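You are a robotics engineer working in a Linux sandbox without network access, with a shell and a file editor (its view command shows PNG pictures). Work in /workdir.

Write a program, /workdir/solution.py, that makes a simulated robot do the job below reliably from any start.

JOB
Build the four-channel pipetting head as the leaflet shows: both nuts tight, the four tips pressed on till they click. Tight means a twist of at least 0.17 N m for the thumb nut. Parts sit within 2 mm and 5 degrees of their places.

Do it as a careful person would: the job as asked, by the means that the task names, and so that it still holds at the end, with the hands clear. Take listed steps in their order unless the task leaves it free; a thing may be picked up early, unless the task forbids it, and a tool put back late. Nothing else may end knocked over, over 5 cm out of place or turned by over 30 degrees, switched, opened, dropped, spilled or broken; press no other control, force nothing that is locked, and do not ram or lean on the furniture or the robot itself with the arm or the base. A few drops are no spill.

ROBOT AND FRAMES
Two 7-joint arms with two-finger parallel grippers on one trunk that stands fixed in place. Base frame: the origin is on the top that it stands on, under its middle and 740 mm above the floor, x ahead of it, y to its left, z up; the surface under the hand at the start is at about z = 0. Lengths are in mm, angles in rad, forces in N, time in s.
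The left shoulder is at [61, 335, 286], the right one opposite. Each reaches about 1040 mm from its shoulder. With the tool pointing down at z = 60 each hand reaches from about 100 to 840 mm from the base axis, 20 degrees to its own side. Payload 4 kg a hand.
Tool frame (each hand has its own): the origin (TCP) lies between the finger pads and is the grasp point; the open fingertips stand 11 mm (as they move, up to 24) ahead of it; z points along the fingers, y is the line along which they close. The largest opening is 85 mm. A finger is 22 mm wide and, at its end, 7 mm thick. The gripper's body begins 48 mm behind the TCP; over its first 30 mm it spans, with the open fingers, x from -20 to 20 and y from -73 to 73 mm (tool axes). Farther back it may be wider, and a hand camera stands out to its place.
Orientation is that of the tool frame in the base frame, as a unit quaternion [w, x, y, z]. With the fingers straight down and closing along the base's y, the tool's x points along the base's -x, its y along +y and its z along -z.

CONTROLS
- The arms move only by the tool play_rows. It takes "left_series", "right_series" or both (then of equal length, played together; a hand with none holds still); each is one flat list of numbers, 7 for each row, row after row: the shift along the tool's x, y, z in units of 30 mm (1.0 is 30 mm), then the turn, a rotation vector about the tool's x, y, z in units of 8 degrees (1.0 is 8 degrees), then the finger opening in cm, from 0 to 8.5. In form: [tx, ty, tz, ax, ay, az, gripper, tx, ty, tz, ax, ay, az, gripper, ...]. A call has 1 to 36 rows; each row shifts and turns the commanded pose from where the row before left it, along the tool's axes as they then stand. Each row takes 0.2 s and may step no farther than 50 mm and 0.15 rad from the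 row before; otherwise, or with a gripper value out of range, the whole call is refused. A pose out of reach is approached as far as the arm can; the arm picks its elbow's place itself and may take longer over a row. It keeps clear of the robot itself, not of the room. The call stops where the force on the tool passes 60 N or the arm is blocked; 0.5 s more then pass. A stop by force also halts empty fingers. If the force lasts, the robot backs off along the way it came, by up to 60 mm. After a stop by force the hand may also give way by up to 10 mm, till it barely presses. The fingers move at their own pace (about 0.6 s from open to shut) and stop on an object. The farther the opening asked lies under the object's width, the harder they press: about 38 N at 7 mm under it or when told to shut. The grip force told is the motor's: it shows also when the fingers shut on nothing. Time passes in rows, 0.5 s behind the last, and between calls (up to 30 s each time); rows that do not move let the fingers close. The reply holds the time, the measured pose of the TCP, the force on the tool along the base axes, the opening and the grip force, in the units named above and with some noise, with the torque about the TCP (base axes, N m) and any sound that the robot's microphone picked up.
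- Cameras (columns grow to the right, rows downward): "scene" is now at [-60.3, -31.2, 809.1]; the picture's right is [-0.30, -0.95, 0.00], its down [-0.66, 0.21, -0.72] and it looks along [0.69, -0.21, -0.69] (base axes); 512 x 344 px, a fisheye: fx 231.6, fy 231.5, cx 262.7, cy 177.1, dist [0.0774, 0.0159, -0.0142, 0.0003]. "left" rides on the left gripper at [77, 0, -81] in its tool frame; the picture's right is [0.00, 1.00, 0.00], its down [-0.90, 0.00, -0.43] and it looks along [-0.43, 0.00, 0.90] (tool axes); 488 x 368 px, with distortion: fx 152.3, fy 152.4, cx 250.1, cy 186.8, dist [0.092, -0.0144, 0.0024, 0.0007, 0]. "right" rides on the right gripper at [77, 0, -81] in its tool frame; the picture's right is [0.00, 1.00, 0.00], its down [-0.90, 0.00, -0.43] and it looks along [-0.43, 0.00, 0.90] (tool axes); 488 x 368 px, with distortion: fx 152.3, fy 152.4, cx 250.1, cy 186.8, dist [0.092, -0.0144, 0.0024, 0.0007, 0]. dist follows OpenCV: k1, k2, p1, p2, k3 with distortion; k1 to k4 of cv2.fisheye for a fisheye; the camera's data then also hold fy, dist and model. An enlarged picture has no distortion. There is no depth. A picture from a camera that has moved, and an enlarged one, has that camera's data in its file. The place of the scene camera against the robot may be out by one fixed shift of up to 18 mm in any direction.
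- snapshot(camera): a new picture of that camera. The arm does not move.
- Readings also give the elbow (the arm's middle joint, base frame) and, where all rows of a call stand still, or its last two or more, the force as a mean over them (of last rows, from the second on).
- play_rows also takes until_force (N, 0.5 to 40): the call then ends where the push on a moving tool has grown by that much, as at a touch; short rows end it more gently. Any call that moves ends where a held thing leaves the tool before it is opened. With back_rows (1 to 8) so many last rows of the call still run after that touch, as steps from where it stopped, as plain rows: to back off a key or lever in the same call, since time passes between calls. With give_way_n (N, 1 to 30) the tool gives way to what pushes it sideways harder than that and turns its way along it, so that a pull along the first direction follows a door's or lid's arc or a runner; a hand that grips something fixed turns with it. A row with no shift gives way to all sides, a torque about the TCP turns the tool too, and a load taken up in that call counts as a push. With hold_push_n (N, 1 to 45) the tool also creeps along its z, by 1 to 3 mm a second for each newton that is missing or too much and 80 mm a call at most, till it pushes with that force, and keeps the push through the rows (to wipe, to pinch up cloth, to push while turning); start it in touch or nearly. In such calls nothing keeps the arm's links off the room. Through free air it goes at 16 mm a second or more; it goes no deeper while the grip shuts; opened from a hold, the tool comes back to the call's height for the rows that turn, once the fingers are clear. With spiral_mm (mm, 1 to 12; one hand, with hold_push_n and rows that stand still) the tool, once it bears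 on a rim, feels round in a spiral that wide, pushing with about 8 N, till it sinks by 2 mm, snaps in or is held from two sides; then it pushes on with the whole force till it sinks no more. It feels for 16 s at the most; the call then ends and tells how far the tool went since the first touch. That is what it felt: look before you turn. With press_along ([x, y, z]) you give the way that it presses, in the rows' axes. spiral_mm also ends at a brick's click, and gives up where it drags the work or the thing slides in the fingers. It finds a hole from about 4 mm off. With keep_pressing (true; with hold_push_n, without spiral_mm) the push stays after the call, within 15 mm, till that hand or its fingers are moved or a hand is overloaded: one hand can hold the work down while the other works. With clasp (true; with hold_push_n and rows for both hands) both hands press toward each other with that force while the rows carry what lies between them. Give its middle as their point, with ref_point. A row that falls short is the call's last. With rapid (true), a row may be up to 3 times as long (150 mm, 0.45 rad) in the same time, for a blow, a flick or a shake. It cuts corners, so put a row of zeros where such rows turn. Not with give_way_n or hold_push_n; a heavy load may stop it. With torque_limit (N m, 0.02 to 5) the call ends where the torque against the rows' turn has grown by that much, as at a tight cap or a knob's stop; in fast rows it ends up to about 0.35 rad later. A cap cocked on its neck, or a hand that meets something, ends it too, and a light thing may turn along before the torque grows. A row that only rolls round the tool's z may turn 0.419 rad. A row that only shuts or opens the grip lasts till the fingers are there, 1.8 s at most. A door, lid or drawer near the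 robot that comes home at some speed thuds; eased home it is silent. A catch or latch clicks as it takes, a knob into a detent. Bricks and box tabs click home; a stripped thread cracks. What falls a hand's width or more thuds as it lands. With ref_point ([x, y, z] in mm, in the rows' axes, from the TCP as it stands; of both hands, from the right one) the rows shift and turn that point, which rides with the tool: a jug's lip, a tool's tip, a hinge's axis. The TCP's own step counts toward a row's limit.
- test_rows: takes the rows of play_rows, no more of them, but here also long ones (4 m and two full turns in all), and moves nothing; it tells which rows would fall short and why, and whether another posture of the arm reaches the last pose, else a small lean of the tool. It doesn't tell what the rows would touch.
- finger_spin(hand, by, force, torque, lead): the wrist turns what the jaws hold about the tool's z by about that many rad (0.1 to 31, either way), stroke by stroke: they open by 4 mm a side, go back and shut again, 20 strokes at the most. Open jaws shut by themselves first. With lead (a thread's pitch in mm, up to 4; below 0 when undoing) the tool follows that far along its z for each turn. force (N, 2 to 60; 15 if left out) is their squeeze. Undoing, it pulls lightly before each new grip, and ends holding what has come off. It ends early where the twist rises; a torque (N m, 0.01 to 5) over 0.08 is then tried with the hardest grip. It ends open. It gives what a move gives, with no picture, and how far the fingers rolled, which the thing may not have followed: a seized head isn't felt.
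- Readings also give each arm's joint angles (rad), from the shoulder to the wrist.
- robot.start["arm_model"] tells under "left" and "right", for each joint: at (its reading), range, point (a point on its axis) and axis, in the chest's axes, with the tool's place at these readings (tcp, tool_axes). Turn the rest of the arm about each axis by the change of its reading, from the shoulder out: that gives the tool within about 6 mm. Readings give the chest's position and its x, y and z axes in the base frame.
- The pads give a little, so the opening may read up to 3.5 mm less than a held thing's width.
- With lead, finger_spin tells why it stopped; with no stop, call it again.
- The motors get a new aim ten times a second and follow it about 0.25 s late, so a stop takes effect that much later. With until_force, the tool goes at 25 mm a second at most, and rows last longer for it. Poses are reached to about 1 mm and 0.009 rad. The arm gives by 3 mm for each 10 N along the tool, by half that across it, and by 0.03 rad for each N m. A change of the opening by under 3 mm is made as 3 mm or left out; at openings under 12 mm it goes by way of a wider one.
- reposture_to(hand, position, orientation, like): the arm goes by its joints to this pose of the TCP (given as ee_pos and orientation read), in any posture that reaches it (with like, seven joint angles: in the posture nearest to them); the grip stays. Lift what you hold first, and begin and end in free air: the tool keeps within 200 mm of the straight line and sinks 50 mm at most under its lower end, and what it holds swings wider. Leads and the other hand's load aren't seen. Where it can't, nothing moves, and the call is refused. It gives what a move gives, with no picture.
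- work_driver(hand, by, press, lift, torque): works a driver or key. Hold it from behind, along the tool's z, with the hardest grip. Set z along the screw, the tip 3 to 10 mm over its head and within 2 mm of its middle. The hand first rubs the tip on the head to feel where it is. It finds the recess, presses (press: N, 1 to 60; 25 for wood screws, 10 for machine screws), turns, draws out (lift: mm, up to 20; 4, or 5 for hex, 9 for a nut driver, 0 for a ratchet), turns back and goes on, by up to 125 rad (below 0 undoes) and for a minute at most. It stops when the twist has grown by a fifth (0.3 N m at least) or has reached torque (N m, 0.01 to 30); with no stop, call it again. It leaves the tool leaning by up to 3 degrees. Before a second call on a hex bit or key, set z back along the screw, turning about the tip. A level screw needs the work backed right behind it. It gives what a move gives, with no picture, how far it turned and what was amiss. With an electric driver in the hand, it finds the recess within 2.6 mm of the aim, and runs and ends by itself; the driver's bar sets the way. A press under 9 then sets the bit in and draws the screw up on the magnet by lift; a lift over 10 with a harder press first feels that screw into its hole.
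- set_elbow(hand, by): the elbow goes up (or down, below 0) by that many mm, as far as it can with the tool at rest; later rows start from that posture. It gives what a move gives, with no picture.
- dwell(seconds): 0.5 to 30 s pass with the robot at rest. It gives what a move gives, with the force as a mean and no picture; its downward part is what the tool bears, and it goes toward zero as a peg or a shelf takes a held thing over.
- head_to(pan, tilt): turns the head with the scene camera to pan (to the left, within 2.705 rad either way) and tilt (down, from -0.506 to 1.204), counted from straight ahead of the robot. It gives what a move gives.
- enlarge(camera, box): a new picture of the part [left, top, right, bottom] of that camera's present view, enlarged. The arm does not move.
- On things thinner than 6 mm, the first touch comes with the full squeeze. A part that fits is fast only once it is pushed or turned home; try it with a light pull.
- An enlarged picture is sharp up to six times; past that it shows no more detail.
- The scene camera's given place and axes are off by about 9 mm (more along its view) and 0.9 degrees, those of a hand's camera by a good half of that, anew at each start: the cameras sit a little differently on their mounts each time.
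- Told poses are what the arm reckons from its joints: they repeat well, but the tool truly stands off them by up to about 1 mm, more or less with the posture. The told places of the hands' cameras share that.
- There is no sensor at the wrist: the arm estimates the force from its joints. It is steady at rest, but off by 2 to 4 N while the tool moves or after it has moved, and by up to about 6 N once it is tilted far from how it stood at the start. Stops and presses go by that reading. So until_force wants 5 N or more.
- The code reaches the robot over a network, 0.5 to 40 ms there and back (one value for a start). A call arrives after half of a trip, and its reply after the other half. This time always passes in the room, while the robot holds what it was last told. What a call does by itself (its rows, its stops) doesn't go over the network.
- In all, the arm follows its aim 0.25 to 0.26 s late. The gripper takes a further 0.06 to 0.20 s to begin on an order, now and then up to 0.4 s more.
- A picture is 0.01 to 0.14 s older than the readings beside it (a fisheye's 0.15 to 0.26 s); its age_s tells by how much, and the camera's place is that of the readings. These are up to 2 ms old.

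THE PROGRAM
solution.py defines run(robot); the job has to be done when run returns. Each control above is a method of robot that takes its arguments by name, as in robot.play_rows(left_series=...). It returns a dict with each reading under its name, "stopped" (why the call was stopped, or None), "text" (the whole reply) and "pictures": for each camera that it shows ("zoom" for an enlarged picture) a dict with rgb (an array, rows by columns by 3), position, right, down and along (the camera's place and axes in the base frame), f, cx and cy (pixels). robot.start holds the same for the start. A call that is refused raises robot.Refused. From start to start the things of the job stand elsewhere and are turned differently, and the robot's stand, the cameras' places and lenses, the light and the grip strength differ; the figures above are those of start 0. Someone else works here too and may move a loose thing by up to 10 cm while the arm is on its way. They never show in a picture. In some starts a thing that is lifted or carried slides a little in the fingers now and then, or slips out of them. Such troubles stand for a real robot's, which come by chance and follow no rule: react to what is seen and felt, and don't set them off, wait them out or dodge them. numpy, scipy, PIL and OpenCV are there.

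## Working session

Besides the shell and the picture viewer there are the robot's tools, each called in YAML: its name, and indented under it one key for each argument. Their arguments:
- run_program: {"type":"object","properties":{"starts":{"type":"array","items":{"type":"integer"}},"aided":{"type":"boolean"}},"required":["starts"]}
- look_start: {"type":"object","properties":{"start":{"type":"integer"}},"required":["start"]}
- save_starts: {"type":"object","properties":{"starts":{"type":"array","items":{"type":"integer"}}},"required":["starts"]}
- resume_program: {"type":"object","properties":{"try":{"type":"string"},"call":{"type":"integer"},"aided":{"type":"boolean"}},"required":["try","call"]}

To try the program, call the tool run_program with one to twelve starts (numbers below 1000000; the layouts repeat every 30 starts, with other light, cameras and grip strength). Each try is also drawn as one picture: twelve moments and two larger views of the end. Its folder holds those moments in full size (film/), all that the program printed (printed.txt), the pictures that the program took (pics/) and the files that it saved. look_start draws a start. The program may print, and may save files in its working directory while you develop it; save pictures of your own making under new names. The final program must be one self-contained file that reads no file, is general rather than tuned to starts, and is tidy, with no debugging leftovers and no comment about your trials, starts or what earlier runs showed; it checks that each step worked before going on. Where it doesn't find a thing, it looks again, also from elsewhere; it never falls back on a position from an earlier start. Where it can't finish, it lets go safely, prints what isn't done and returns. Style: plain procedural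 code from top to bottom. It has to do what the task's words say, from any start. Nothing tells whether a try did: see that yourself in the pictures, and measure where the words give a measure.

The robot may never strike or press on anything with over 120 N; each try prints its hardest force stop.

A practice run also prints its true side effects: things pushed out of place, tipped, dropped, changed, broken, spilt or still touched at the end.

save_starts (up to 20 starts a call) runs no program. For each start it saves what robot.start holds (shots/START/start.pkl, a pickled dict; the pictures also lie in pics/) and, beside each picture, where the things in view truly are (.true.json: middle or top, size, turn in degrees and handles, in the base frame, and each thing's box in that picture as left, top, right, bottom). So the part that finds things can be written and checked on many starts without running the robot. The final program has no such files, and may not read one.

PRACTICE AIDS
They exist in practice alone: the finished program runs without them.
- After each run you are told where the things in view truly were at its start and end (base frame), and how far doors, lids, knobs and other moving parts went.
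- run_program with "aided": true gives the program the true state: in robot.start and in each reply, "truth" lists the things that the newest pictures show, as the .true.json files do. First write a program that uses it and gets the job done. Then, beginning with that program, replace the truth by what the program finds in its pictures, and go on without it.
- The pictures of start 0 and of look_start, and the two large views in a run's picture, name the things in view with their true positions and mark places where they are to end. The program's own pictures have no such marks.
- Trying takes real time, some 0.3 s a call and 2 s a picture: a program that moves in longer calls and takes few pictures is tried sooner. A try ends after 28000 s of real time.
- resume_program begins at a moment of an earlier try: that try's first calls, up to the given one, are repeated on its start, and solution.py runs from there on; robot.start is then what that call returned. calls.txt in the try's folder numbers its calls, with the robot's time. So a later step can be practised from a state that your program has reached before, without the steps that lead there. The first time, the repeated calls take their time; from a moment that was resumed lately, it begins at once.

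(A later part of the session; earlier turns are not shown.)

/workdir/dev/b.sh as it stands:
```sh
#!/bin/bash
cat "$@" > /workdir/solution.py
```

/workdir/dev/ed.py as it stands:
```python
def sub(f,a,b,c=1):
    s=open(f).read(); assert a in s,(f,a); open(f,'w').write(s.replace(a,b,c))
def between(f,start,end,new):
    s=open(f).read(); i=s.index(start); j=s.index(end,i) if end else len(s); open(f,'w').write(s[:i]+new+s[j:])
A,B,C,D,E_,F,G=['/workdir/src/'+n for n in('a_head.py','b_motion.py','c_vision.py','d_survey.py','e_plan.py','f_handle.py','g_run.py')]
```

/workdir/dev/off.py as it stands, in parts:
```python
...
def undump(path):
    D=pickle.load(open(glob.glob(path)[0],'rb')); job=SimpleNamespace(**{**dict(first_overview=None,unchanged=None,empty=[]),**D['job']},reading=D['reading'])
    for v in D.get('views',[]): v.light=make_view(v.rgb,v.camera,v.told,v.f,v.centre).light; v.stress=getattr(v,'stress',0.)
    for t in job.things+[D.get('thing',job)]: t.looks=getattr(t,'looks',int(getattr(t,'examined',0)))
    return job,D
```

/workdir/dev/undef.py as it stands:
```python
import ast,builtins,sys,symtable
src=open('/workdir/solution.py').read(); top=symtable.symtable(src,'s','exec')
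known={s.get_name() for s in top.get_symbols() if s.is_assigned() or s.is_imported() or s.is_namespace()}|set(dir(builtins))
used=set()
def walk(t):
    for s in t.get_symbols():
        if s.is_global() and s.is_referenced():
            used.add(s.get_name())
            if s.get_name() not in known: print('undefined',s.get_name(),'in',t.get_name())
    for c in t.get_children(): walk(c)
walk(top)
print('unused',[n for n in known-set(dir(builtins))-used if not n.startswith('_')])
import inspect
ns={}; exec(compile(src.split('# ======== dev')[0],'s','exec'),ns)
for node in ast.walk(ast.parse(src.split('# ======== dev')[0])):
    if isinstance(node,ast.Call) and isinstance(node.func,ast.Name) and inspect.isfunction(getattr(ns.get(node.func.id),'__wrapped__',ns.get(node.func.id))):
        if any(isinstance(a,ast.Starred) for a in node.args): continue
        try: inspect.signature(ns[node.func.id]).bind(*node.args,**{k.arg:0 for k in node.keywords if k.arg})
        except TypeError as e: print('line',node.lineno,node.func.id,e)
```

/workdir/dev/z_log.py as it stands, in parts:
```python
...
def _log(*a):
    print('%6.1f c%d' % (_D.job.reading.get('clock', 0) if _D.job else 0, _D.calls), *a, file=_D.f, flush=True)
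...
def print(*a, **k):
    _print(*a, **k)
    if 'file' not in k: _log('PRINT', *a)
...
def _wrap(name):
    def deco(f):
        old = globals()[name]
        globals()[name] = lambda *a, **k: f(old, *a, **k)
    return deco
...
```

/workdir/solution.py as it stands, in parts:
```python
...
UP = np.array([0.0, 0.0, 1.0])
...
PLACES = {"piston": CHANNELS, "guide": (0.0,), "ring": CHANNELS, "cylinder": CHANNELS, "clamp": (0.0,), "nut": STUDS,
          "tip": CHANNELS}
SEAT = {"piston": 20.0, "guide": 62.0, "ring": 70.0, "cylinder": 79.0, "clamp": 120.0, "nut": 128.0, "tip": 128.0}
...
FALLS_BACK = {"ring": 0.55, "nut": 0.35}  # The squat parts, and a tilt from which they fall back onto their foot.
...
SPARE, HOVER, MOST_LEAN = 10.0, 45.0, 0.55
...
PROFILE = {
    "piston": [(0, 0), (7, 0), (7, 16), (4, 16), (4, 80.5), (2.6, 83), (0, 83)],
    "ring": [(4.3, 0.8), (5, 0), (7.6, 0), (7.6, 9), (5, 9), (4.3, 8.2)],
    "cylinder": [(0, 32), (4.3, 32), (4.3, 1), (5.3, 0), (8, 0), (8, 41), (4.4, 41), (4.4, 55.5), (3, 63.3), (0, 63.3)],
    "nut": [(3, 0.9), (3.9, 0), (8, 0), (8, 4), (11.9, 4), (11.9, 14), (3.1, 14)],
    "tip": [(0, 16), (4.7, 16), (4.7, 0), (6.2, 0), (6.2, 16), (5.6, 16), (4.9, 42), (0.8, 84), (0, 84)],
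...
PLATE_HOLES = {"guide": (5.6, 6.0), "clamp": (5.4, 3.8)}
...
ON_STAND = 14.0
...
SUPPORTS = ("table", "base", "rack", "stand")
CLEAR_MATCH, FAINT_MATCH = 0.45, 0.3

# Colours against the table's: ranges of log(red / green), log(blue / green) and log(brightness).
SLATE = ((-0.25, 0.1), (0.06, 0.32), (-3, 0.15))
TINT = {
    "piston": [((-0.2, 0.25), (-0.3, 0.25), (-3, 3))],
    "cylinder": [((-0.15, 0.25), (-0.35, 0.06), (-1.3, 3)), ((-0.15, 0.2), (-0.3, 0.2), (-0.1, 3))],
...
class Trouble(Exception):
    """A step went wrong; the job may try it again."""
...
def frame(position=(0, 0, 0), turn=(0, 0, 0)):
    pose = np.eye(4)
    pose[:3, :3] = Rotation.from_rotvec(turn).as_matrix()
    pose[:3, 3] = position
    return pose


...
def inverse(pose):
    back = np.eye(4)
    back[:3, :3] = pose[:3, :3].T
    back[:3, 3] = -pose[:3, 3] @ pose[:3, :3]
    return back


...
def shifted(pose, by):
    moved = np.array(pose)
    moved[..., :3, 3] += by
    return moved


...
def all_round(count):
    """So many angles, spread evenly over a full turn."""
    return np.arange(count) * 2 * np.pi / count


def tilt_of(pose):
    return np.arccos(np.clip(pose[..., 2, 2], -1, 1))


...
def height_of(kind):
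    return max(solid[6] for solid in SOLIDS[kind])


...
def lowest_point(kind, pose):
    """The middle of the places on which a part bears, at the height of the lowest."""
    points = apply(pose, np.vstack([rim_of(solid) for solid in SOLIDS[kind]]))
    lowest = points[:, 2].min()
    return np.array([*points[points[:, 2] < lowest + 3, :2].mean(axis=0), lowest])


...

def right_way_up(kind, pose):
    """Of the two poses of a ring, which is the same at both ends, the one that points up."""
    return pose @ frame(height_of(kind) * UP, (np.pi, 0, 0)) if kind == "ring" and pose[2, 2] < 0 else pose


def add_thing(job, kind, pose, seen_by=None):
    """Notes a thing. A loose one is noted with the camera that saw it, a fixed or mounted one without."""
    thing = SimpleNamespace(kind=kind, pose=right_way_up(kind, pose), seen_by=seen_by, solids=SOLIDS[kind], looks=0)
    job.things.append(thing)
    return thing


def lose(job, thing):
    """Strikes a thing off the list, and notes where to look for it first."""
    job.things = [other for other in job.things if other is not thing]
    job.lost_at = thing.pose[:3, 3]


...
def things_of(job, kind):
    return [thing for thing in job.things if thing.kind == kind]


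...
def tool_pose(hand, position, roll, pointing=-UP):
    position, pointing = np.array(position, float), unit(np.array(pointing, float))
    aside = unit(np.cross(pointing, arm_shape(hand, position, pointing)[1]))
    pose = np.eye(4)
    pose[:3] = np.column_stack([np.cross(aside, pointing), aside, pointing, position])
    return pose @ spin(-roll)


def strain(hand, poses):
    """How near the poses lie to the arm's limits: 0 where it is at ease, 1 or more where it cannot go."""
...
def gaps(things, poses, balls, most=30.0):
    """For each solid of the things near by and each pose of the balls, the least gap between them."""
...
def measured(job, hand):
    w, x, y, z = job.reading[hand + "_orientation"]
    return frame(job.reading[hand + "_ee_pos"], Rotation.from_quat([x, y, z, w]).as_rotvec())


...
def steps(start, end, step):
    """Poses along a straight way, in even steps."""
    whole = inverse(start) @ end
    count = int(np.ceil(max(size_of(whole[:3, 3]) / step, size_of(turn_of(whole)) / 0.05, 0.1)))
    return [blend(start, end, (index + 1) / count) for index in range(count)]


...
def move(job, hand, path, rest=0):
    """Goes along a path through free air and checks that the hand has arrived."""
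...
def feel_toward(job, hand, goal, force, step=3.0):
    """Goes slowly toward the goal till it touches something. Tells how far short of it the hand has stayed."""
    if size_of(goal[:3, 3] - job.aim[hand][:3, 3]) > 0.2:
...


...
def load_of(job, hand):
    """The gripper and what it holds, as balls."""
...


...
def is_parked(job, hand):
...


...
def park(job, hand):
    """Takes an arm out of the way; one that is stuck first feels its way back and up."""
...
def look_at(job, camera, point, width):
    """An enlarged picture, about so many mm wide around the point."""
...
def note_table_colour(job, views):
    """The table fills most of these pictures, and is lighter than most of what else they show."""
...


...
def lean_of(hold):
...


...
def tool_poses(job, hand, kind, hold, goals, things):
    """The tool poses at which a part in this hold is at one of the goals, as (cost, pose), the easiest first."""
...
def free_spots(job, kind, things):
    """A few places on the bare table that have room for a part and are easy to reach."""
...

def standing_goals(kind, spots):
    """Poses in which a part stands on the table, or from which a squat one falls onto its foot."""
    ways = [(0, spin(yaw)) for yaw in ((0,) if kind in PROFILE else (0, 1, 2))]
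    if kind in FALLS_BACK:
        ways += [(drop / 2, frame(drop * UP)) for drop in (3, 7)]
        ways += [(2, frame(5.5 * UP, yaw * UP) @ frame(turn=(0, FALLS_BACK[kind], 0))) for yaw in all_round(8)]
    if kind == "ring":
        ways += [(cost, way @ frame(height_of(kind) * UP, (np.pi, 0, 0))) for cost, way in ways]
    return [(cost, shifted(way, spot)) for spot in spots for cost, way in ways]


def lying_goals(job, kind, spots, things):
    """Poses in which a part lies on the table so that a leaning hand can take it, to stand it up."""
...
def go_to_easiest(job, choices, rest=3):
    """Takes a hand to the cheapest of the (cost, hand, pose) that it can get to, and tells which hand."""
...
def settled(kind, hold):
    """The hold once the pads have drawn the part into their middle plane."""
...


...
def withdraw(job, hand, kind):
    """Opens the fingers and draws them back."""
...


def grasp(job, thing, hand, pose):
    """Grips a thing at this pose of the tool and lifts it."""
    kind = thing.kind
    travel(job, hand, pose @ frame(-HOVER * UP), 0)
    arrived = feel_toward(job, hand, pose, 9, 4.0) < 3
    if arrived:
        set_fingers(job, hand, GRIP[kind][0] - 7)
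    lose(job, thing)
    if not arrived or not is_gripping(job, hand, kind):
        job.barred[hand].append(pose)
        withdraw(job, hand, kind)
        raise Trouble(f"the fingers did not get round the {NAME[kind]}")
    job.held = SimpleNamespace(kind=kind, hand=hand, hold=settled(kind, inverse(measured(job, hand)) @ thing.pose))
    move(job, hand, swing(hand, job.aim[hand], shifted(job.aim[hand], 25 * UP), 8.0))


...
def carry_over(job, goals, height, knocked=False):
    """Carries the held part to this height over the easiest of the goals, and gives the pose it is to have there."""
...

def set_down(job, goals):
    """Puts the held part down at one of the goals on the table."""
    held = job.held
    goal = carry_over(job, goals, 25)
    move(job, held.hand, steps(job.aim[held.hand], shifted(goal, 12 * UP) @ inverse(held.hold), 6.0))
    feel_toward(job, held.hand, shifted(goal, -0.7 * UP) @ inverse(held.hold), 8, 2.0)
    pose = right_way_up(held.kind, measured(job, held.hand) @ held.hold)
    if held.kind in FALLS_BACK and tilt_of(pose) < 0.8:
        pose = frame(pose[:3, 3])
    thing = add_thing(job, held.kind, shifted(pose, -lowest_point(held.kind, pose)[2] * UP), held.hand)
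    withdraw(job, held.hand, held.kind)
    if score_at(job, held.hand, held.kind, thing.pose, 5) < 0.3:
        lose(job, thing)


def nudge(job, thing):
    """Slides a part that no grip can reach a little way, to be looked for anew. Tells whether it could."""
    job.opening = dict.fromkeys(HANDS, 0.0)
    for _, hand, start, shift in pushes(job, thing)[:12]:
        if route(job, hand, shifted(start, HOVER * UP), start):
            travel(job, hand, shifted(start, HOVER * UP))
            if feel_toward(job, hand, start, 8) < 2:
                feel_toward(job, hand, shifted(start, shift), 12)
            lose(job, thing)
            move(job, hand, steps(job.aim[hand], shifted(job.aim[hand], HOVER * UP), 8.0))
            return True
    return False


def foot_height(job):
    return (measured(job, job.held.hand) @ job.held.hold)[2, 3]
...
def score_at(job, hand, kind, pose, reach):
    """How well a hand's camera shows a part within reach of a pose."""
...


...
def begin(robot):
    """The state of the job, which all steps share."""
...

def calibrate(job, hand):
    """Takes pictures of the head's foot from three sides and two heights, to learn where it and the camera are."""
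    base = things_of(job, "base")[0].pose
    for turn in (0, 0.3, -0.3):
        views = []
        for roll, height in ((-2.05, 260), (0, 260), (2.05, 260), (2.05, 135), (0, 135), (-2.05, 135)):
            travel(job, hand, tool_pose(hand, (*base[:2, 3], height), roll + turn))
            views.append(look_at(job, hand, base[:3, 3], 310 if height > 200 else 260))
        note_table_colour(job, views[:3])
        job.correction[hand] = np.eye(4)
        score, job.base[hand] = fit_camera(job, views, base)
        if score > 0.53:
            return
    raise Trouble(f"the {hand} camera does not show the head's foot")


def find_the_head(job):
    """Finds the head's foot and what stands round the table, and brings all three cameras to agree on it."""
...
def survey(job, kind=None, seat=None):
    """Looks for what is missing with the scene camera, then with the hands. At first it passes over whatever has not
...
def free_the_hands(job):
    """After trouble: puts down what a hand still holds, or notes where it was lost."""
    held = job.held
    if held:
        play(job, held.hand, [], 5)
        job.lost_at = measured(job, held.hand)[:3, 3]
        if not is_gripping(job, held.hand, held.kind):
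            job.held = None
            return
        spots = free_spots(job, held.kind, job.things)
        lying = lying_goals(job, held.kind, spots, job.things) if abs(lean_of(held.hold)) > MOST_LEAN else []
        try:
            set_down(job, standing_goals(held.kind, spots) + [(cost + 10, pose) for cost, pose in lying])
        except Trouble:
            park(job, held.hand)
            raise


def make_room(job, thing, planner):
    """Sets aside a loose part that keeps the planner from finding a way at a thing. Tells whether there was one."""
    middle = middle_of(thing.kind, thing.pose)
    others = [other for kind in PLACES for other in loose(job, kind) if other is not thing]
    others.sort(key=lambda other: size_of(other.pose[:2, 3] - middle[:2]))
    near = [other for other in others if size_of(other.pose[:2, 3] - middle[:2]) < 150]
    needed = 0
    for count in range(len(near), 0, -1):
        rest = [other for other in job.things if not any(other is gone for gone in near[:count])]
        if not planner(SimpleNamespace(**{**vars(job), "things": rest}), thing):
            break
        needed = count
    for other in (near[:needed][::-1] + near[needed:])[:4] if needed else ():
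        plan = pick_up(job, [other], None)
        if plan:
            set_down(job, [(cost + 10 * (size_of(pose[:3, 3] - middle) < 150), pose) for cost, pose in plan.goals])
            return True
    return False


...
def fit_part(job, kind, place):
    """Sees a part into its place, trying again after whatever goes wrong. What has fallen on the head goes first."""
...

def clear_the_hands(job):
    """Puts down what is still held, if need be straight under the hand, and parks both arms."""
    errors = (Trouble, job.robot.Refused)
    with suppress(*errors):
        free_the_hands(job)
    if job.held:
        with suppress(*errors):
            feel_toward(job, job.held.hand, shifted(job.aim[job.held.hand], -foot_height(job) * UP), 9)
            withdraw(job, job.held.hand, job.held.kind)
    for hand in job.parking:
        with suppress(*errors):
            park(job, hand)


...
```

```bash
cd /workdir && python3 - <<'EOF'
exec(open('dev/ed.py').read())
between(G,'def calibrate(job, hand):','        note_table_colour(job, views[:3])','''def calibrate(job, hand):
    """Takes pictures of the head's foot from three sides and two heights, to learn where it and the camera are.
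    Two more, from beside it, tell a turned foot from a camera that is turned about the tool's axis."""
    base = things_of(job, "base")[0].pose
    for turn in (0, 0.3, -0.3):
        views = []
        for roll, height, aside in CALIBRATION:
            over = tool_pose(hand, (*base[:2, 3], height), roll + turn)
            go_to_easiest(job, [(-share, hand, over @ frame((0, share * aside, 0))) for share in (1, 0.6, 0.3)])
            views.append(look_at(job, hand, base[:3, 3], 310 if height > 150 else 260))
''')
sub(A,'''CLEAR_MATCH, FAINT_MATCH = 0.45, 0.3
''','''CLEAR_MATCH, FAINT_MATCH = 0.45, 0.3

# From where a hand looks at the head's foot to calibrate its camera: its roll, its height and how far aside.
CALIBRATION = ((-2.05, 260, 0), (0, 260, 0), (2.05, 260, 0), (2.05, 135, 0), (0, 135, 0), (-2.05, 135, 0),
               (0, 190, 90), (0, 190, -90))
''')
between(E_,'def standing_goals(kind, spots):','    if kind == "ring":','''def standing_goals(kind, spots):
    """Poses in which a part stands on the table, or from which a squat or flat one falls onto its foot."""
    yaws, drops = (0,) if kind in PROFILE else (0, 1, 2), (0,) if height_of(kind) > 20 else (0, 3, 7)
    ways = [(drop / 2, frame(drop * UP, yaw * UP)) for drop in drops for yaw in yaws]
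    if kind in FALLS_BACK:
        ways += [(2, frame(5.5 * UP, yaw * UP) @ frame(turn=(0, FALLS_BACK[kind], 0))) for yaw in all_round(8)]
''')
sub(F,'''    job.held = SimpleNamespace(kind=kind, hand=hand, hold=settled(kind, inverse(measured(job, hand)) @ thing.pose))
''','''    hold = settled(kind, inverse(measured(job, hand)) @ thing.pose)
    job.held = SimpleNamespace(kind=kind, hand=hand, hold=hold, came_from=thing.pose)
''')
between(F,'def set_down(job, goals):','def nudge(job, thing):','''def set_down(job, goals):
    """Puts the held part down at one of the goals, on the table or on the plates' stand."""
    held = job.held
    goal = carry_over(job, goals, 25)
    move(job, held.hand, steps(job.aim[held.hand], shifted(goal, 12 * UP) @ inverse(held.hold), 6.0))
    feel_toward(job, held.hand, shifted(goal, -0.7 * UP) @ inverse(held.hold), 8, 2.0)
    pose = right_way_up(held.kind, measured(job, held.hand) @ held.hold)
    if held.kind in FALLS_BACK and tilt_of(pose) < 0.8:
        pose = frame(pose[:3, 3])
    floor = ON_STAND if is_on_the_stand(held.kind, goal) else 0.0
    thing = add_thing(job, held.kind, shifted(pose, (floor - lowest_point(held.kind, pose)[2]) * UP), held.hand)
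    withdraw(job, held.hand, held.kind)
    if score_at(job, held.hand, held.kind, thing.pose, 5) < 0.3:
        lose(job, thing)


def let_down(job):
    """Lowers a part that cannot be set down properly over a free spot till something touches, and lets go of it."""
    hand, kind = job.held.hand, job.held.kind
    spots = free_spots(job, kind, job.things) + free_spots(job, "ring", job.things)
    poses = [tool_pose(hand, spot + 160 * UP, roll) for spot in spots for roll in (0, -1.3, 1.3)]
    lowered = np.array([shifted(pose, -130 * UP) for pose in poses])
    room = gaps([thing for thing in job.things if thing.kind != "table"], lowered, load_of(job, hand)).min(axis=0)
    go_to_easiest(job, [(cost, hand, pose) for cost, pose in zip(strain(hand, lowered) - room / 10, poses)])
    feel_toward(job, hand, shifted(job.aim[hand], -140 * UP), 9)
    job.lost_at = measured(job, hand)[:3, 3]
    withdraw(job, hand, kind)


''')
sub(A,'''def right_way_up(kind, pose):''','''def is_on_the_stand(kind, pose):
    return kind in PLATE_HOLES and tilt_of(pose) < 0.1 and abs(pose[2, 3] - ON_STAND) < 2


def right_way_up(kind, pose):''')
between(G,'        spots = free_spots(job, held.kind, job.things)\n        lying','def make_room','''        spots = free_spots(job, held.kind, job.things)
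        goals = standing_goals(held.kind, spots)
        if is_on_the_stand(held.kind, held.came_from):
            goals.append((-10, held.came_from))
        elif held.kind in PROFILE and abs(lean_of(held.hold)) > MOST_LEAN:
            goals += [(cost + 10, pose) for cost, pose in lying_goals(job, held.kind, spots, job.things)]
        try:
            set_down(job, goals)
        except Trouble:
            if not is_parked(job, held.hand):
                park(job, held.hand)
                raise
            let_down(job)


''')
between(G,'def clear_the_hands(job):','    for hand in job.parking:','''def clear_the_hands(job):
    """Puts down what is still held and parks both arms."""
    errors = (Trouble, job.robot.Refused)
    for _ in range(3):
        with suppress(*errors):
            free_the_hands(job)
''')
EOF
dev/b.sh src/*.py; python3 dev/undef.py; diff old/solution_036.py solution.py; awk 'length>120' solution.py
cat > dev/z_plate.py <<'EOF'

_T = SimpleNamespace(fail=0, nodown=0, nostand=False)
_old_dump = _dump
def _dump(job, tag, **k):
    if tag == 'calib': _old_dump(job, tag, **k)
@_wrap('slide_in')
def _(old, job, seat):
    if _T.fail:
        _T.fail -= 1
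        carry_over(job, [(0, seat)], height_of("base") + 12 - SEAT[job.held.kind])
        if _T.nostand: job.held.came_from = np.eye(4)
        raise Trouble('forced: does not go in')
    return old(job, seat)
@_wrap('set_down')
def _(old, job, goals):
    if _T.nodown:
        _T.nodown -= 1; raise Trouble('forced: cannot be set down')
    return old(job, goals)
@_wrap('let_down')
def _(old, job):
    _log('LET_DOWN'); old(job); _log('let down at', job.lost_at)
def run(robot):
    job = begin(robot)
    mode = int(robot.start['left_ee_pos'][0]) % 4
    _log('MODE', mode)
    try:
        find_the_head(job)
        survey(job)
        _T.fail, _T.nodown, _T.nostand = 1, 2 * (mode in (1, 3)), mode == 2
        fit_part(job, *(('piston', 13.5) if mode == 3 else ('guide', 0.0)))
        print('ok mode', mode)
    except Trouble as t: print('Stopped', t)
    clear_the_hands(job)
EOF
cat > dev/e33.py <<'EOF'
exec(open('dev/off.py').read())
job,D=undump('runs/038_start204/dbg/024_held.pkl')
held=job.held
spots=free_spots(job,'guide',job.things)
goals=standing_goals('guide',spots)+[(-10,frame((461.77,111.95,14),(0,0,np.radians(-55))))]
ch=tool_poses(job,'right','guide',held.hold,goals,job.things); print(len(ch),[(round(c,1),p[:3,3].round()) for c,p in ch[:8]])
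for k in PLACES: print(k,len(standing_goals(k,spots[:1])))
EOF
python3 dev/e33.py; dev/b.sh src/*.py dev/z_log.py dev/z_plate.py
```

```text
unused ['run']
81a82,85
> # From where a hand looks at the head's foot to calibrate its camera: its roll, its height and how far aside.
> CALIBRATION = ((-2.05, 260, 0), (0, 260, 0), (2.05, 260, 0), (2.05, 135, 0), (0, 135, 0), (-2.05, 135, 0),
>                (0, 190, 90), (0, 190, -90))
> 
196a201,204
> def is_on_the_stand(kind, pose):
>     return kind in PLATE_HOLES and tilt_of(pose) < 0.1 and abs(pose[2, 3] - ON_STAND) < 2
> 
> 
1138,1139c1146,1148
<     """Poses in which a part stands on the table, or from which a squat one falls onto its foot."""
<     ways = [(0, spin(yaw)) for yaw in ((0,) if kind in PROFILE else (0, 1, 2))]
---
>     """Poses in which a part stands on the table, or from which a squat or flat one falls onto its foot."""
>     yaws, drops = (0,) if kind in PROFILE else (0, 1, 2), (0,) if height_of(kind) > 20 else (0, 3, 7)
>     ways = [(drop / 2, frame(drop * UP, yaw * UP)) for drop in drops for yaw in yaws]
1141d1149
<         ways += [(drop / 2, frame(drop * UP)) for drop in (3, 7)]
1458c1466,1467
<     job.held = SimpleNamespace(kind=kind, hand=hand, hold=settled(kind, inverse(measured(job, hand)) @ thing.pose))
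---
>     hold = settled(kind, inverse(measured(job, hand)) @ thing.pose)
>     job.held = SimpleNamespace(kind=kind, hand=hand, hold=hold, came_from=thing.pose)
1505c1514
<     """Puts the held part down at one of the goals on the table."""
---
>     """Puts the held part down at one of the goals, on the table or on the plates' stand."""
1513c1522,1523
<     thing = add_thing(job, held.kind, shifted(pose, -lowest_point(held.kind, pose)[2] * UP), held.hand)
---
>     floor = ON_STAND if is_on_the_stand(held.kind, goal) else 0.0
>     thing = add_thing(job, held.kind, shifted(pose, (floor - lowest_point(held.kind, pose)[2]) * UP), held.hand)
1518a1529,1541
> def let_down(job):
>     """Lowers a part that cannot be set down properly over a free spot till something touches, and lets go of it."""
>     hand, kind = job.held.hand, job.held.kind
>     spots = free_spots(job, kind, job.things) + free_spots(job, "ring", job.things)
>     poses = [tool_pose(hand, spot + 160 * UP, roll) for spot in spots for roll in (0, -1.3, 1.3)]
>     lowered = np.array([shifted(pose, -130 * UP) for pose in poses])
>     room = gaps([thing for thing in job.things if thing.kind != "table"], lowered, load_of(job, hand)).min(axis=0)
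>     go_to_easiest(job, [(cost, hand, pose) for cost, pose in zip(strain(hand, lowered) - room / 10, poses)])
>     feel_toward(job, hand, shifted(job.aim[hand], -140 * UP), 9)
>     job.lost_at = measured(job, hand)[:3, 3]
>     withdraw(job, hand, kind)
> 
> 
1709c1732,1733
<     """Takes pictures of the head's foot from three sides and two heights, to learn where it and the camera are."""
---
>     """Takes pictures of the head's foot from three sides and two heights, to learn where it and the camera are.
>     Two more, from beside it, tell a turned foot from a camera that is turned about the tool's axis."""
1713,1715c1737,1740
<         for roll, height in ((-2.05, 260), (0, 260), (2.05, 260), (2.05, 135), (0, 135), (-2.05, 135)):
<             travel(job, hand, tool_pose(hand, (*base[:2, 3], height), roll + turn))
<             views.append(look_at(job, hand, base[:3, 3], 310 if height > 200 else 260))
---
>         for roll, height, aside in CALIBRATION:
>             over = tool_pose(hand, (*base[:2, 3], height), roll + turn)
>             go_to_easiest(job, [(-share, hand, over @ frame((0, share * aside, 0))) for share in (1, 0.6, 0.3)])
>             views.append(look_at(job, hand, base[:3, 3], 310 if height > 150 else 260))
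1821c1846,1850
<         lying = lying_goals(job, held.kind, spots, job.things) if abs(lean_of(held.hold)) > MOST_LEAN else []
---
>         goals = standing_goals(held.kind, spots)
>         if is_on_the_stand(held.kind, held.came_from):
>             goals.append((-10, held.came_from))
>         elif held.kind in PROFILE and abs(lean_of(held.hold)) > MOST_LEAN:
>             goals += [(cost + 10, pose) for cost, pose in lying_goals(job, held.kind, spots, job.things)]
1823c1852
<             set_down(job, standing_goals(held.kind, spots) + [(cost + 10, pose) for cost, pose in lying])
---
>             set_down(job, goals)
1825,1826c1854,1857
<             park(job, held.hand)
<             raise
---
>             if not is_parked(job, held.hand):
>                 park(job, held.hand)
>                 raise
>             let_down(job)
1888c1919
<     """Puts down what is still held, if need be straight under the hand, and parks both arms."""
---
>     """Puts down what is still held and parks both arms."""
1890,1892c1921
<     with suppress(*errors):
<         free_the_hands(job)
<     if job.held:
---
>     for _ in range(3):
1894,1895c1923
<             feel_toward(job, job.held.hand, shifted(job.aim[job.held.hand], -foot_height(job) * UP), 9)
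<             withdraw(job, job.held.hand, job.held.kind)
---
>             free_the_hands(job)
32 [(np.float64(-9.6), array([464., 109.,  37.])), (np.float64(-9.3), array([460., 115.,  37.])), (np.float64(2.3), array([ 549., -576.,   26.])), (np.float64(2.3), array([ 449., -574.,   26.])), (np.float64(2.4), array([ 547., -573.,   26.])), (np.float64(2.4), array([ 549., -570.,   26.])), (np.float64(2.5), array([ 452., -569.,   26.])), (np.float64(2.5), array([ 552., -570.,   26.]))]
piston 1
guide 9
ring 22
cylinder 1
clamp 9
nut 11
tip 1
```

run_program:
  starts: [204,35,41,131,158,76,47,203]
  aided: true

```text
start 204: the program ran to its end; ended at 1094 s after 543 calls; force stops 0; side effects: none; picture: runs/039_start204/film.png
truly, at the start (base frame, mm): piston middle [292.0, 191.0, 46.0], turned 85.0 degrees; seal ring middle [420.0, -7.0, 5.0], turned -169.0 degrees; cylinder middle [268.0, -219.0, 32.0], turned 85.0 degrees; piston middle [288.0, 149.0, 46.0], turned 85.0 degrees; seal ring middle [212.0, -4.0, 5.0], turned 163.0 degrees; cylinder middle [492.0, -309.0, 32.0], turned 38.0 degrees; piston middle [285.0, 107.0, 46.0], turned 85.0 degrees; seal ring middle [449.0, -185.0, 5.0], turned -71.0 degrees; cylinder middle [161.0, -254.0, 32.0], turned -101.0 degrees; piston middle [282.0, 65.0, 46.0], turned 85.0 degrees; seal ring middle [194.0, -85.0, 5.0], turned -93.0 degrees; cylinder middle [234.0, -291.0, 32.0], turned -61.0 degrees; guide plate middle [461.0, 112.0, 18.0], turned -55.0 degrees; clamp plate middle [510.0, 146.0, 18.0], turned -55.0 degrees; pipette tip middle [447.0, -314.0, 54.0], turned 56.0 degrees; pipette tip middle [424.0, -349.0, 54.0], turned 56.0 degrees
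truly, at the end (base frame, mm): piston middle [292.0, 191.0, 46.0], turned 85.0 degrees; seal ring middle [420.0, -7.0, 5.0], turned -169.0 degrees; cylinder middle [268.0, -219.0, 32.0], turned 85.0 degrees; piston middle [288.0, 149.0, 46.0], turned 85.0 degrees; seal ring middle [212.0, -4.0, 5.0], turned 163.0 degrees; cylinder middle [492.0, -309.0, 32.0], turned 38.0 degrees; piston middle [285.0, 107.0, 46.0], turned 85.0 degrees; seal ring middle [449.0, -185.0, 5.0], turned -71.0 degrees; cylinder middle [161.0, -254.0, 32.0], turned -101.0 degrees; piston middle [282.0, 65.0, 46.0], turned 85.0 degrees; seal ring middle [194.0, -85.0, 5.0], turned -93.0 degrees; cylinder middle [234.0, -291.0, 32.0], turned -61.0 degrees; guide plate middle [329.0, -161.0, 90.0], turned -90.0 degrees; clamp plate middle [510.0, 147.0, 18.0], turned -55.0 degrees; pipette tip middle [447.0, -314.0, 54.0], turned 56.0 degrees; pipette tip middle [424.0, -349.0, 54.0], turned 56.0 degrees
Trying again: forced: does not go in.
Trying again: forced: cannot be set down.
Trying again: the guide plate does not go in.
Trying again: the guide plate is not in its place.
Stopped a guide plate could not be found

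start 35: the program ran to its end; ended at 230 s after 146 calls; force stops 0; side effects: none; picture: runs/039_start35/film.png
truly, at the start (base frame, mm): piston middle [292.0, 284.0, 46.0], turned 61.0 degrees; seal ring middle [234.0, 63.0, 5.0], turned 3.0 degrees; cylinder middle [426.0, -225.0, 32.0], turned 2.0 degrees; piston middle [271.0, 247.0, 46.0], turned 61.0 degrees; seal ring middle [382.0, 210.0, 5.0], turned -60.0 degrees; cylinder middle [254.0, -225.0, 32.0], turned -157.0 degrees; piston middle [251.0, 210.0, 46.0], turned 61.0 degrees; seal ring middle [368.0, 486.0, 5.0], turned -171.0 degrees; cylinder middle [456.0, -175.0, 32.0], turned 90.0 degrees; piston middle [231.0, 173.0, 46.0], turned 61.0 degrees; seal ring middle [495.0, 130.0, 5.0], turned -17.0 degrees; cylinder middle [361.0, 39.0, 40.0], turned -108.0 degrees; guide plate middle [487.0, 311.0, 18.0], turned -104.0 degrees; clamp plate middle [545.0, 296.0, 18.0], turned -104.0 degrees; pipette tip middle [401.0, -146.0, 54.0], turned 81.0 degrees; pipette tip middle [394.0, -188.0, 54.0], turned 81.0 degrees
truly, at the end (base frame, mm): piston middle [292.0, 284.0, 46.0], turned 61.0 degrees; seal ring middle [234.0, 63.0, 5.0], turned 3.0 degrees; cylinder middle [426.0, -225.0, 32.0], turned 2.0 degrees; piston middle [271.0, 247.0, 46.0], turned 61.0 degrees; seal ring middle [382.0, 210.0, 5.0], turned -60.0 degrees; cylinder middle [254.0, -225.0, 32.0], turned -157.0 degrees; piston middle [251.0, 210.0, 46.0], turned 61.0 degrees; seal ring middle [368.0, 486.0, 5.0], turned -171.0 degrees; cylinder middle [456.0, -175.0, 32.0], turned 90.0 degrees; piston middle [231.0, 173.0, 46.0], turned 61.0 degrees; seal ring middle [495.0, 130.0, 5.0], turned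 -17.0 degrees; cylinder middle [361.0, 39.0, 40.0], turned -108.0 degrees; guide plate middle [330.0, 56.0, 66.0], turned -90.0 degrees; clamp plate middle [545.0, 296.0, 18.0], turned -104.0 degrees; pipette tip middle [401.0, -146.0, 54.0], turned 81.0 degrees; pipette tip middle [394.0, -188.0, 54.0], turned 81.0 degrees
Trying again: forced: does not go in.
ok mode 0

start 41: the program ran to its end; ended at 270 s after 168 calls; force stops 0; side effects: none; picture: runs/039_start41/film.png
truly, at the start (base frame, mm): piston middle [274.0, 310.0, 46.0], turned 91.0 degrees; seal ring middle [382.0, -19.0, 5.0], turned -88.0 degrees; cylinder middle [454.0, -98.0, 32.0], turned 29.0 degrees; piston middle [274.0, 268.0, 46.0], turned 91.0 degrees; cylinder middle [461.0, 38.0, 32.0], turned 147.0 degrees; piston middle [275.0, 226.0, 46.0], turned 91.0 degrees; seal ring middle [400.0, 62.0, 5.0], turned -168.0 degrees; cylinder middle [218.0, -195.0, 44.0], turned -57.0 degrees; piston middle [275.0, 184.0, 46.0], turned 91.0 degrees; seal ring middle [387.0, -82.0, 5.0], turned 13.0 degrees; cylinder middle [424.0, -55.0, 32.0], turned 165.0 degrees; guide plate middle [370.0, 206.0, 18.0], turned -79.0 degrees; clamp plate middle [429.0, 217.0, 18.0], turned -79.0 degrees; pipette tip middle [259.0, -202.0, 54.0], turned 102.0 degrees; pipette tip middle [267.0, -244.0, 54.0], turned 102.0 degrees; pipette tip middle [276.0, -285.0, 54.0], turned 102.0 degrees
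truly, at the end (base frame, mm): piston middle [274.0, 310.0, 46.0], turned 91.0 degrees; seal ring middle [382.0, -19.0, 5.0], turned -88.0 degrees; cylinder middle [454.0, -98.0, 32.0], turned 29.0 degrees; piston middle [274.0, 268.0, 46.0], turned 91.0 degrees; cylinder middle [461.0, 38.0, 32.0], turned 147.0 degrees; piston middle [275.0, 226.0, 46.0], turned 91.0 degrees; seal ring middle [400.0, 62.0, 5.0], turned -168.0 degrees; cylinder middle [218.0, -195.0, 44.0], turned -57.0 degrees; piston middle [275.0, 184.0, 46.0], turned 91.0 degrees; seal ring middle [387.0, -82.0, 5.0], turned 13.0 degrees; cylinder middle [424.0, -55.0, 32.0], turned 165.0 degrees; guide plate middle [280.0, 5.0, 66.0], turned -90.0 degrees; clamp plate middle [429.0, 217.0, 18.0], turned -79.0 degrees; pipette tip middle [259.0, -202.0, 54.0], turned 102.0 degrees; pipette tip middle [267.0, -244.0, 54.0], turned 102.0 degrees; pipette tip middle [276.0, -285.0, 54.0], turned 102.0 degrees
Trying again: forced: does not go in.
Trying again: forced: cannot be set down.
ok mode 1

start 131: the program ran to its end; ended at 231 s after 147 calls; force stops 0; side effects: none; picture: runs/039_start131/film.png
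truly, at the start (base frame, mm): piston middle [274.0, 310.0, 46.0], turned 91.0 degrees; seal ring middle [382.0, -19.0, 5.0], turned -88.0 degrees; cylinder middle [454.0, -98.0, 32.0], turned 29.0 degrees; piston middle [274.0, 268.0, 46.0], turned 91.0 degrees; seal ring middle [587.0, 148.0, 5.0], turned 99.0 degrees; cylinder middle [461.0, 38.0, 32.0], turned 147.0 degrees; piston middle [275.0, 226.0, 46.0], turned 91.0 degrees; seal ring middle [400.0, 62.0, 5.0], turned -168.0 degrees; cylinder middle [218.0, -195.0, 44.0], turned -57.0 degrees; piston middle [275.0, 184.0, 46.0], turned 91.0 degrees; seal ring middle [387.0, -82.0, 5.0], turned 13.0 degrees; cylinder middle [424.0, -55.0, 32.0], turned 165.0 degrees; guide plate middle [370.0, 206.0, 18.0], turned -79.0 degrees; clamp plate middle [429.0, 217.0, 18.0], turned -79.0 degrees; pipette tip middle [259.0, -202.0, 54.0], turned 102.0 degrees; pipette tip middle [267.0, -244.0, 54.0], turned 102.0 degrees
truly, at the end (base frame, mm): piston middle [274.0, 310.0, 46.0], turned 91.0 degrees; seal ring middle [382.0, -19.0, 5.0], turned -88.0 degrees; cylinder middle [454.0, -98.0, 32.0], turned 29.0 degrees; piston middle [274.0, 268.0, 46.0], turned 91.0 degrees; seal ring middle [587.0, 148.0, 5.0], turned 99.0 degrees; cylinder middle [461.0, 38.0, 32.0], turned 147.0 degrees; piston middle [275.0, 226.0, 46.0], turned 91.0 degrees; seal ring middle [400.0, 62.0, 5.0], turned -168.0 degrees; cylinder middle [218.0, -195.0, 44.0], turned -57.0 degrees; piston middle [275.0, 184.0, 46.0], turned 91.0 degrees; seal ring middle [387.0, -82.0, 5.0], turned 13.0 degrees; cylinder middle [424.0, -55.0, 32.0], turned 165.0 degrees; guide plate middle [280.0, 5.0, 66.0], turned -90.0 degrees; clamp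 plate middle [429.0, 217.0, 18.0], turned -79.0 degrees; pipette tip middle [259.0, -202.0, 54.0], turned 102.0 degrees; pipette tip middle [267.0, -244.0, 54.0], turned 102.0 degrees
Trying again: forced: does not go in.
ok mode 2

start 158: the program ran to its end; ended at 240 s after 153 calls; force stops 0; side effects: none; picture: runs/039_start158/film.png
truly, at the start (base frame, mm): piston middle [258.0, 300.0, 46.0], turned 96.0 degrees; seal ring middle [145.0, 176.0, 5.0], turned 153.0 degrees; cylinder middle [336.0, 44.0, 32.0], turned 1.0 degrees; piston middle [262.0, 258.0, 46.0], turned 96.0 degrees; seal ring middle [407.0, 49.0, 5.0], turned -115.0 degrees; cylinder middle [173.0, -92.0, 32.0], turned -85.0 degrees; piston middle [266.0, 216.0, 46.0], turned 96.0 degrees; seal ring middle [250.0, 23.0, 13.0], turned 101.0 degrees; cylinder middle [200.0, -10.0, 32.0], turned -32.0 degrees; piston middle [270.0, 174.0, 46.0], turned 96.0 degrees; seal ring middle [338.0, 338.0, 5.0], turned -127.0 degrees; cylinder middle [219.0, -357.0, 32.0], turned -166.0 degrees; guide plate middle [402.0, 276.0, 18.0], turned -108.0 degrees; clamp plate middle [459.0, 257.0, 18.0], turned -108.0 degrees; pipette tip middle [223.0, -170.0, 54.0], turned 83.0 degrees; pipette tip middle [218.0, -212.0, 54.0], turned 83.0 degrees
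truly, at the end (base frame, mm): piston middle [258.0, 300.0, 46.0], turned 96.0 degrees; seal ring middle [145.0, 176.0, 5.0], turned 153.0 degrees; cylinder middle [336.0, 44.0, 32.0], turned 1.0 degrees; piston middle [262.0, 258.0, 46.0], turned 96.0 degrees; seal ring middle [407.0, 49.0, 5.0], turned -115.0 degrees; cylinder middle [173.0, -92.0, 32.0], turned -85.0 degrees; piston middle [266.0, 216.0, 46.0], turned 96.0 degrees; seal ring middle [250.0, 23.0, 13.0], turned 101.0 degrees; cylinder middle [200.0, -10.0, 32.0], turned -32.0 degrees; piston middle [270.0, 174.0, 46.0], turned 96.0 degrees; seal ring middle [338.0, 338.0, 5.0], turned -127.0 degrees; cylinder middle [219.0, -357.0, 32.0], turned -166.0 degrees; guide plate middle [280.0, 5.0, 66.0], turned 90.0 degrees; clamp plate middle [459.0, 257.0, 18.0], turned -108.0 degrees; pipette tip middle [223.0, -170.0, 54.0], turned 83.0 degrees; pipette tip middle [218.0, -212.0, 54.0], turned 83.0 degrees
Trying again: forced: does not go in.
ok mode 2

start 76: the program ran to its end; ended at 392 s after 227 calls; force stops 0; side effects: none; picture: runs/039_start76/film.png
truly, at the start (base frame, mm): piston middle [295.0, 258.0, 46.0], turned 90.0 degrees; seal ring middle [335.0, 270.0, 8.0], turned -84.0 degrees; cylinder middle [204.0, -434.0, 32.0], turned -175.0 degrees; piston middle [295.0, 216.0, 46.0], turned 90.0 degrees; cylinder middle [137.0, -277.0, 32.0], turned -26.0 degrees; piston middle [295.0, 174.0, 46.0], turned 90.0 degrees; seal ring middle [175.0, -12.0, 5.0], turned 42.0 degrees; cylinder middle [352.0, -19.0, 32.0], turned 141.0 degrees; piston middle [295.0, 132.0, 46.0], turned 90.0 degrees; seal ring middle [348.0, -132.0, 5.0], turned 2.0 degrees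; cylinder middle [141.0, -222.0, 32.0], turned 169.0 degrees; guide plate middle [384.0, 240.0, 18.0], turned -92.0 degrees; clamp plate middle [444.0, 238.0, 18.0], turned -92.0 degrees; pipette tip middle [322.0, -228.0, 54.0], turned 73.0 degrees; pipette tip middle [310.0, -268.0, 54.0], turned 73.0 degrees; pipette tip middle [297.0, -308.0, 54.0], turned 73.0 degrees
truly, at the end (base frame, mm): piston middle [295.0, 258.0, 46.0], turned 90.0 degrees; seal ring middle [335.0, 270.0, 8.0], turned -84.0 degrees; cylinder middle [204.0, -434.0, 32.0], turned -175.0 degrees; piston middle [295.0, 216.0, 46.0], turned 90.0 degrees; cylinder middle [137.0, -277.0, 32.0], turned -26.0 degrees; piston middle [295.0, 174.0, 46.0], turned 90.0 degrees; seal ring middle [175.0, -12.0, 5.0], turned 42.0 degrees; cylinder middle [352.0, -19.0, 32.0], turned 141.0 degrees; piston middle [295.0, 132.0, 46.0], turned 90.0 degrees; seal ring middle [348.0, -132.0, 5.0], turned 2.0 degrees; cylinder middle [141.0, -222.0, 32.0], turned 169.0 degrees; guide plate middle [280.0, -45.0, 66.0], turned 90.0 degrees; clamp plate middle [444.0, 238.0, 18.0], turned -92.0 degrees; pipette tip middle [322.0, -228.0, 54.0], turned 73.0 degrees; thumb nut middle [164.0, 50.0, 7.0], turned 121.0 degrees; thumb nut middle [401.0, -259.0, 7.0], turned -169.0 degrees
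Trying again: forced: does not go in.
Trying again: forced: cannot be set down.
Trying again: the fingers did not get round the guide plate.
ok mode 1

start 47: the program ran to its end; ended at 389 s after 241 calls; force stops 0; side effects: none; picture: runs/039_start47/film.png
truly, at the start (base frame, mm): cylinder middle [216.0, -141.0, 32.0], turned 84.0 degrees; seal ring middle [336.0, -55.0, 5.0], turned -100.0 degrees; cylinder middle [634.0, -352.0, 32.0], turned 153.0 degrees; cylinder middle [600.0, -231.0, 32.0], turned 121.0 degrees; piston middle [212.0, 17.0, 46.0], turned 140.0 degrees; seal ring middle [307.0, 6.0, 5.0], turned 97.0 degrees; cylinder middle [294.0, -405.0, 8.0], turned 146.0 degrees; guide plate middle [269.0, 138.0, 18.0], turned -55.0 degrees; clamp plate middle [318.0, 173.0, 18.0], turned -55.0 degrees; pipette tip middle [330.0, -292.0, 54.0], turned 146.0 degrees; pipette tip middle [365.0, -315.0, 54.0], turned 146.0 degrees; pipette tip middle [400.0, -338.0, 54.0], turned 146.0 degrees; pipette tip middle [435.0, -362.0, 54.0], turned 146.0 degrees; thumb nut middle [173.0, -233.0, 7.0], turned -113.0 degrees; leaflet middle [621.0, -8.0, 133.0], turned -45.0 degrees; peg board middle [369.0, -347.0, 12.0], turned -34.0 degrees
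truly, at the end (base frame, mm): cylinder middle [216.0, -141.0, 32.0], turned 84.0 degrees; piston middle [345.0, -161.0, 62.0], turned 135.0 degrees; seal ring middle [336.0, -55.0, 5.0], turned -100.0 degrees; cylinder middle [634.0, -352.0, 32.0], turned 153.0 degrees; cylinder middle [600.0, -231.0, 32.0], turned 121.0 degrees; seal ring middle [307.0, 6.0, 5.0], turned 97.0 degrees; cylinder middle [294.0, -405.0, 8.0], turned 146.0 degrees; guide plate middle [269.0, 138.0, 18.0], turned -55.0 degrees; clamp plate middle [318.0, 173.0, 18.0], turned -55.0 degrees; pipette tip middle [330.0, -292.0, 54.0], turned 146.0 degrees; pipette tip middle [365.0, -315.0, 54.0], turned 146.0 degrees; pipette tip middle [400.0, -338.0, 54.0], turned 146.0 degrees; pipette tip middle [435.0, -362.0, 54.0], turned 146.0 degrees; thumb nut middle [173.0, -233.0, 7.0], turned -113.0 degrees
Trying again: forced: does not go in.
Trying again: forced: cannot be set down.
ok mode 3

start 203: the program ran to its end; ended at 253 s after 155 calls; force stops 0; side effects: none; picture: runs/039_start203/film.png
truly, at the start (base frame, mm): piston middle [262.0, 333.0, 46.0], turned 88.0 degrees; seal ring middle [129.0, -10.0, 5.0], turned -175.0 degrees; cylinder middle [259.0, 87.0, 40.0], turned -110.0 degrees; piston middle [261.0, 291.0, 46.0], turned 88.0 degrees; cylinder middle [91.0, -230.0, 32.0], turned 65.0 degrees; piston middle [259.0, 249.0, 46.0], turned 88.0 degrees; seal ring middle [182.0, 152.0, 5.0], turned -40.0 degrees; cylinder middle [287.0, -162.0, 32.0], turned -77.0 degrees; piston middle [257.0, 207.0, 46.0], turned 88.0 degrees; seal ring middle [115.0, 28.0, 5.0], turned -142.0 degrees; cylinder middle [140.0, -251.0, 44.0], turned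 -139.0 degrees; guide plate middle [354.0, 284.0, 18.0], turned -80.0 degrees; clamp plate middle [413.0, 294.0, 18.0], turned -80.0 degrees; pipette tip middle [220.0, -164.0, 54.0], turned 84.0 degrees; pipette tip middle [216.0, -205.0, 54.0], turned 84.0 degrees; pipette tip middle [211.0, -247.0, 54.0], turned 84.0 degrees
truly, at the end (base frame, mm): piston middle [262.0, 333.0, 46.0], turned 88.0 degrees; seal ring middle [129.0, -10.0, 5.0], turned -175.0 degrees; cylinder middle [259.0, 87.0, 40.0], turned -110.0 degrees; piston middle [261.0, 291.0, 46.0], turned 88.0 degrees; seal ring middle [68.0, 121.0, 5.0], turned 38.0 degrees; cylinder middle [91.0, -230.0, 32.0], turned 65.0 degrees; piston middle [259.0, 249.0, 46.0], turned 88.0 degrees; seal ring middle [182.0, 152.0, 5.0], turned -40.0 degrees; cylinder middle [287.0, -162.0, 32.0], turned -77.0 degrees; piston middle [257.0, 207.0, 46.0], turned 88.0 degrees; seal ring middle [115.0, 28.0, 5.0], turned -142.0 degrees; cylinder middle [140.0, -251.0, 44.0], turned -139.0 degrees; guide plate middle [230.0, 5.0, 66.0], turned -90.0 degrees; clamp plate middle [413.0, 294.0, 18.0], turned -80.0 degrees; pipette tip middle [211.0, -247.0, 54.0], turned 84.0 degrees; thumb nut middle [497.0, 172.0, 7.0], turned -164.0 degrees
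Trying again: forced: does not go in.
ok mode 0
```

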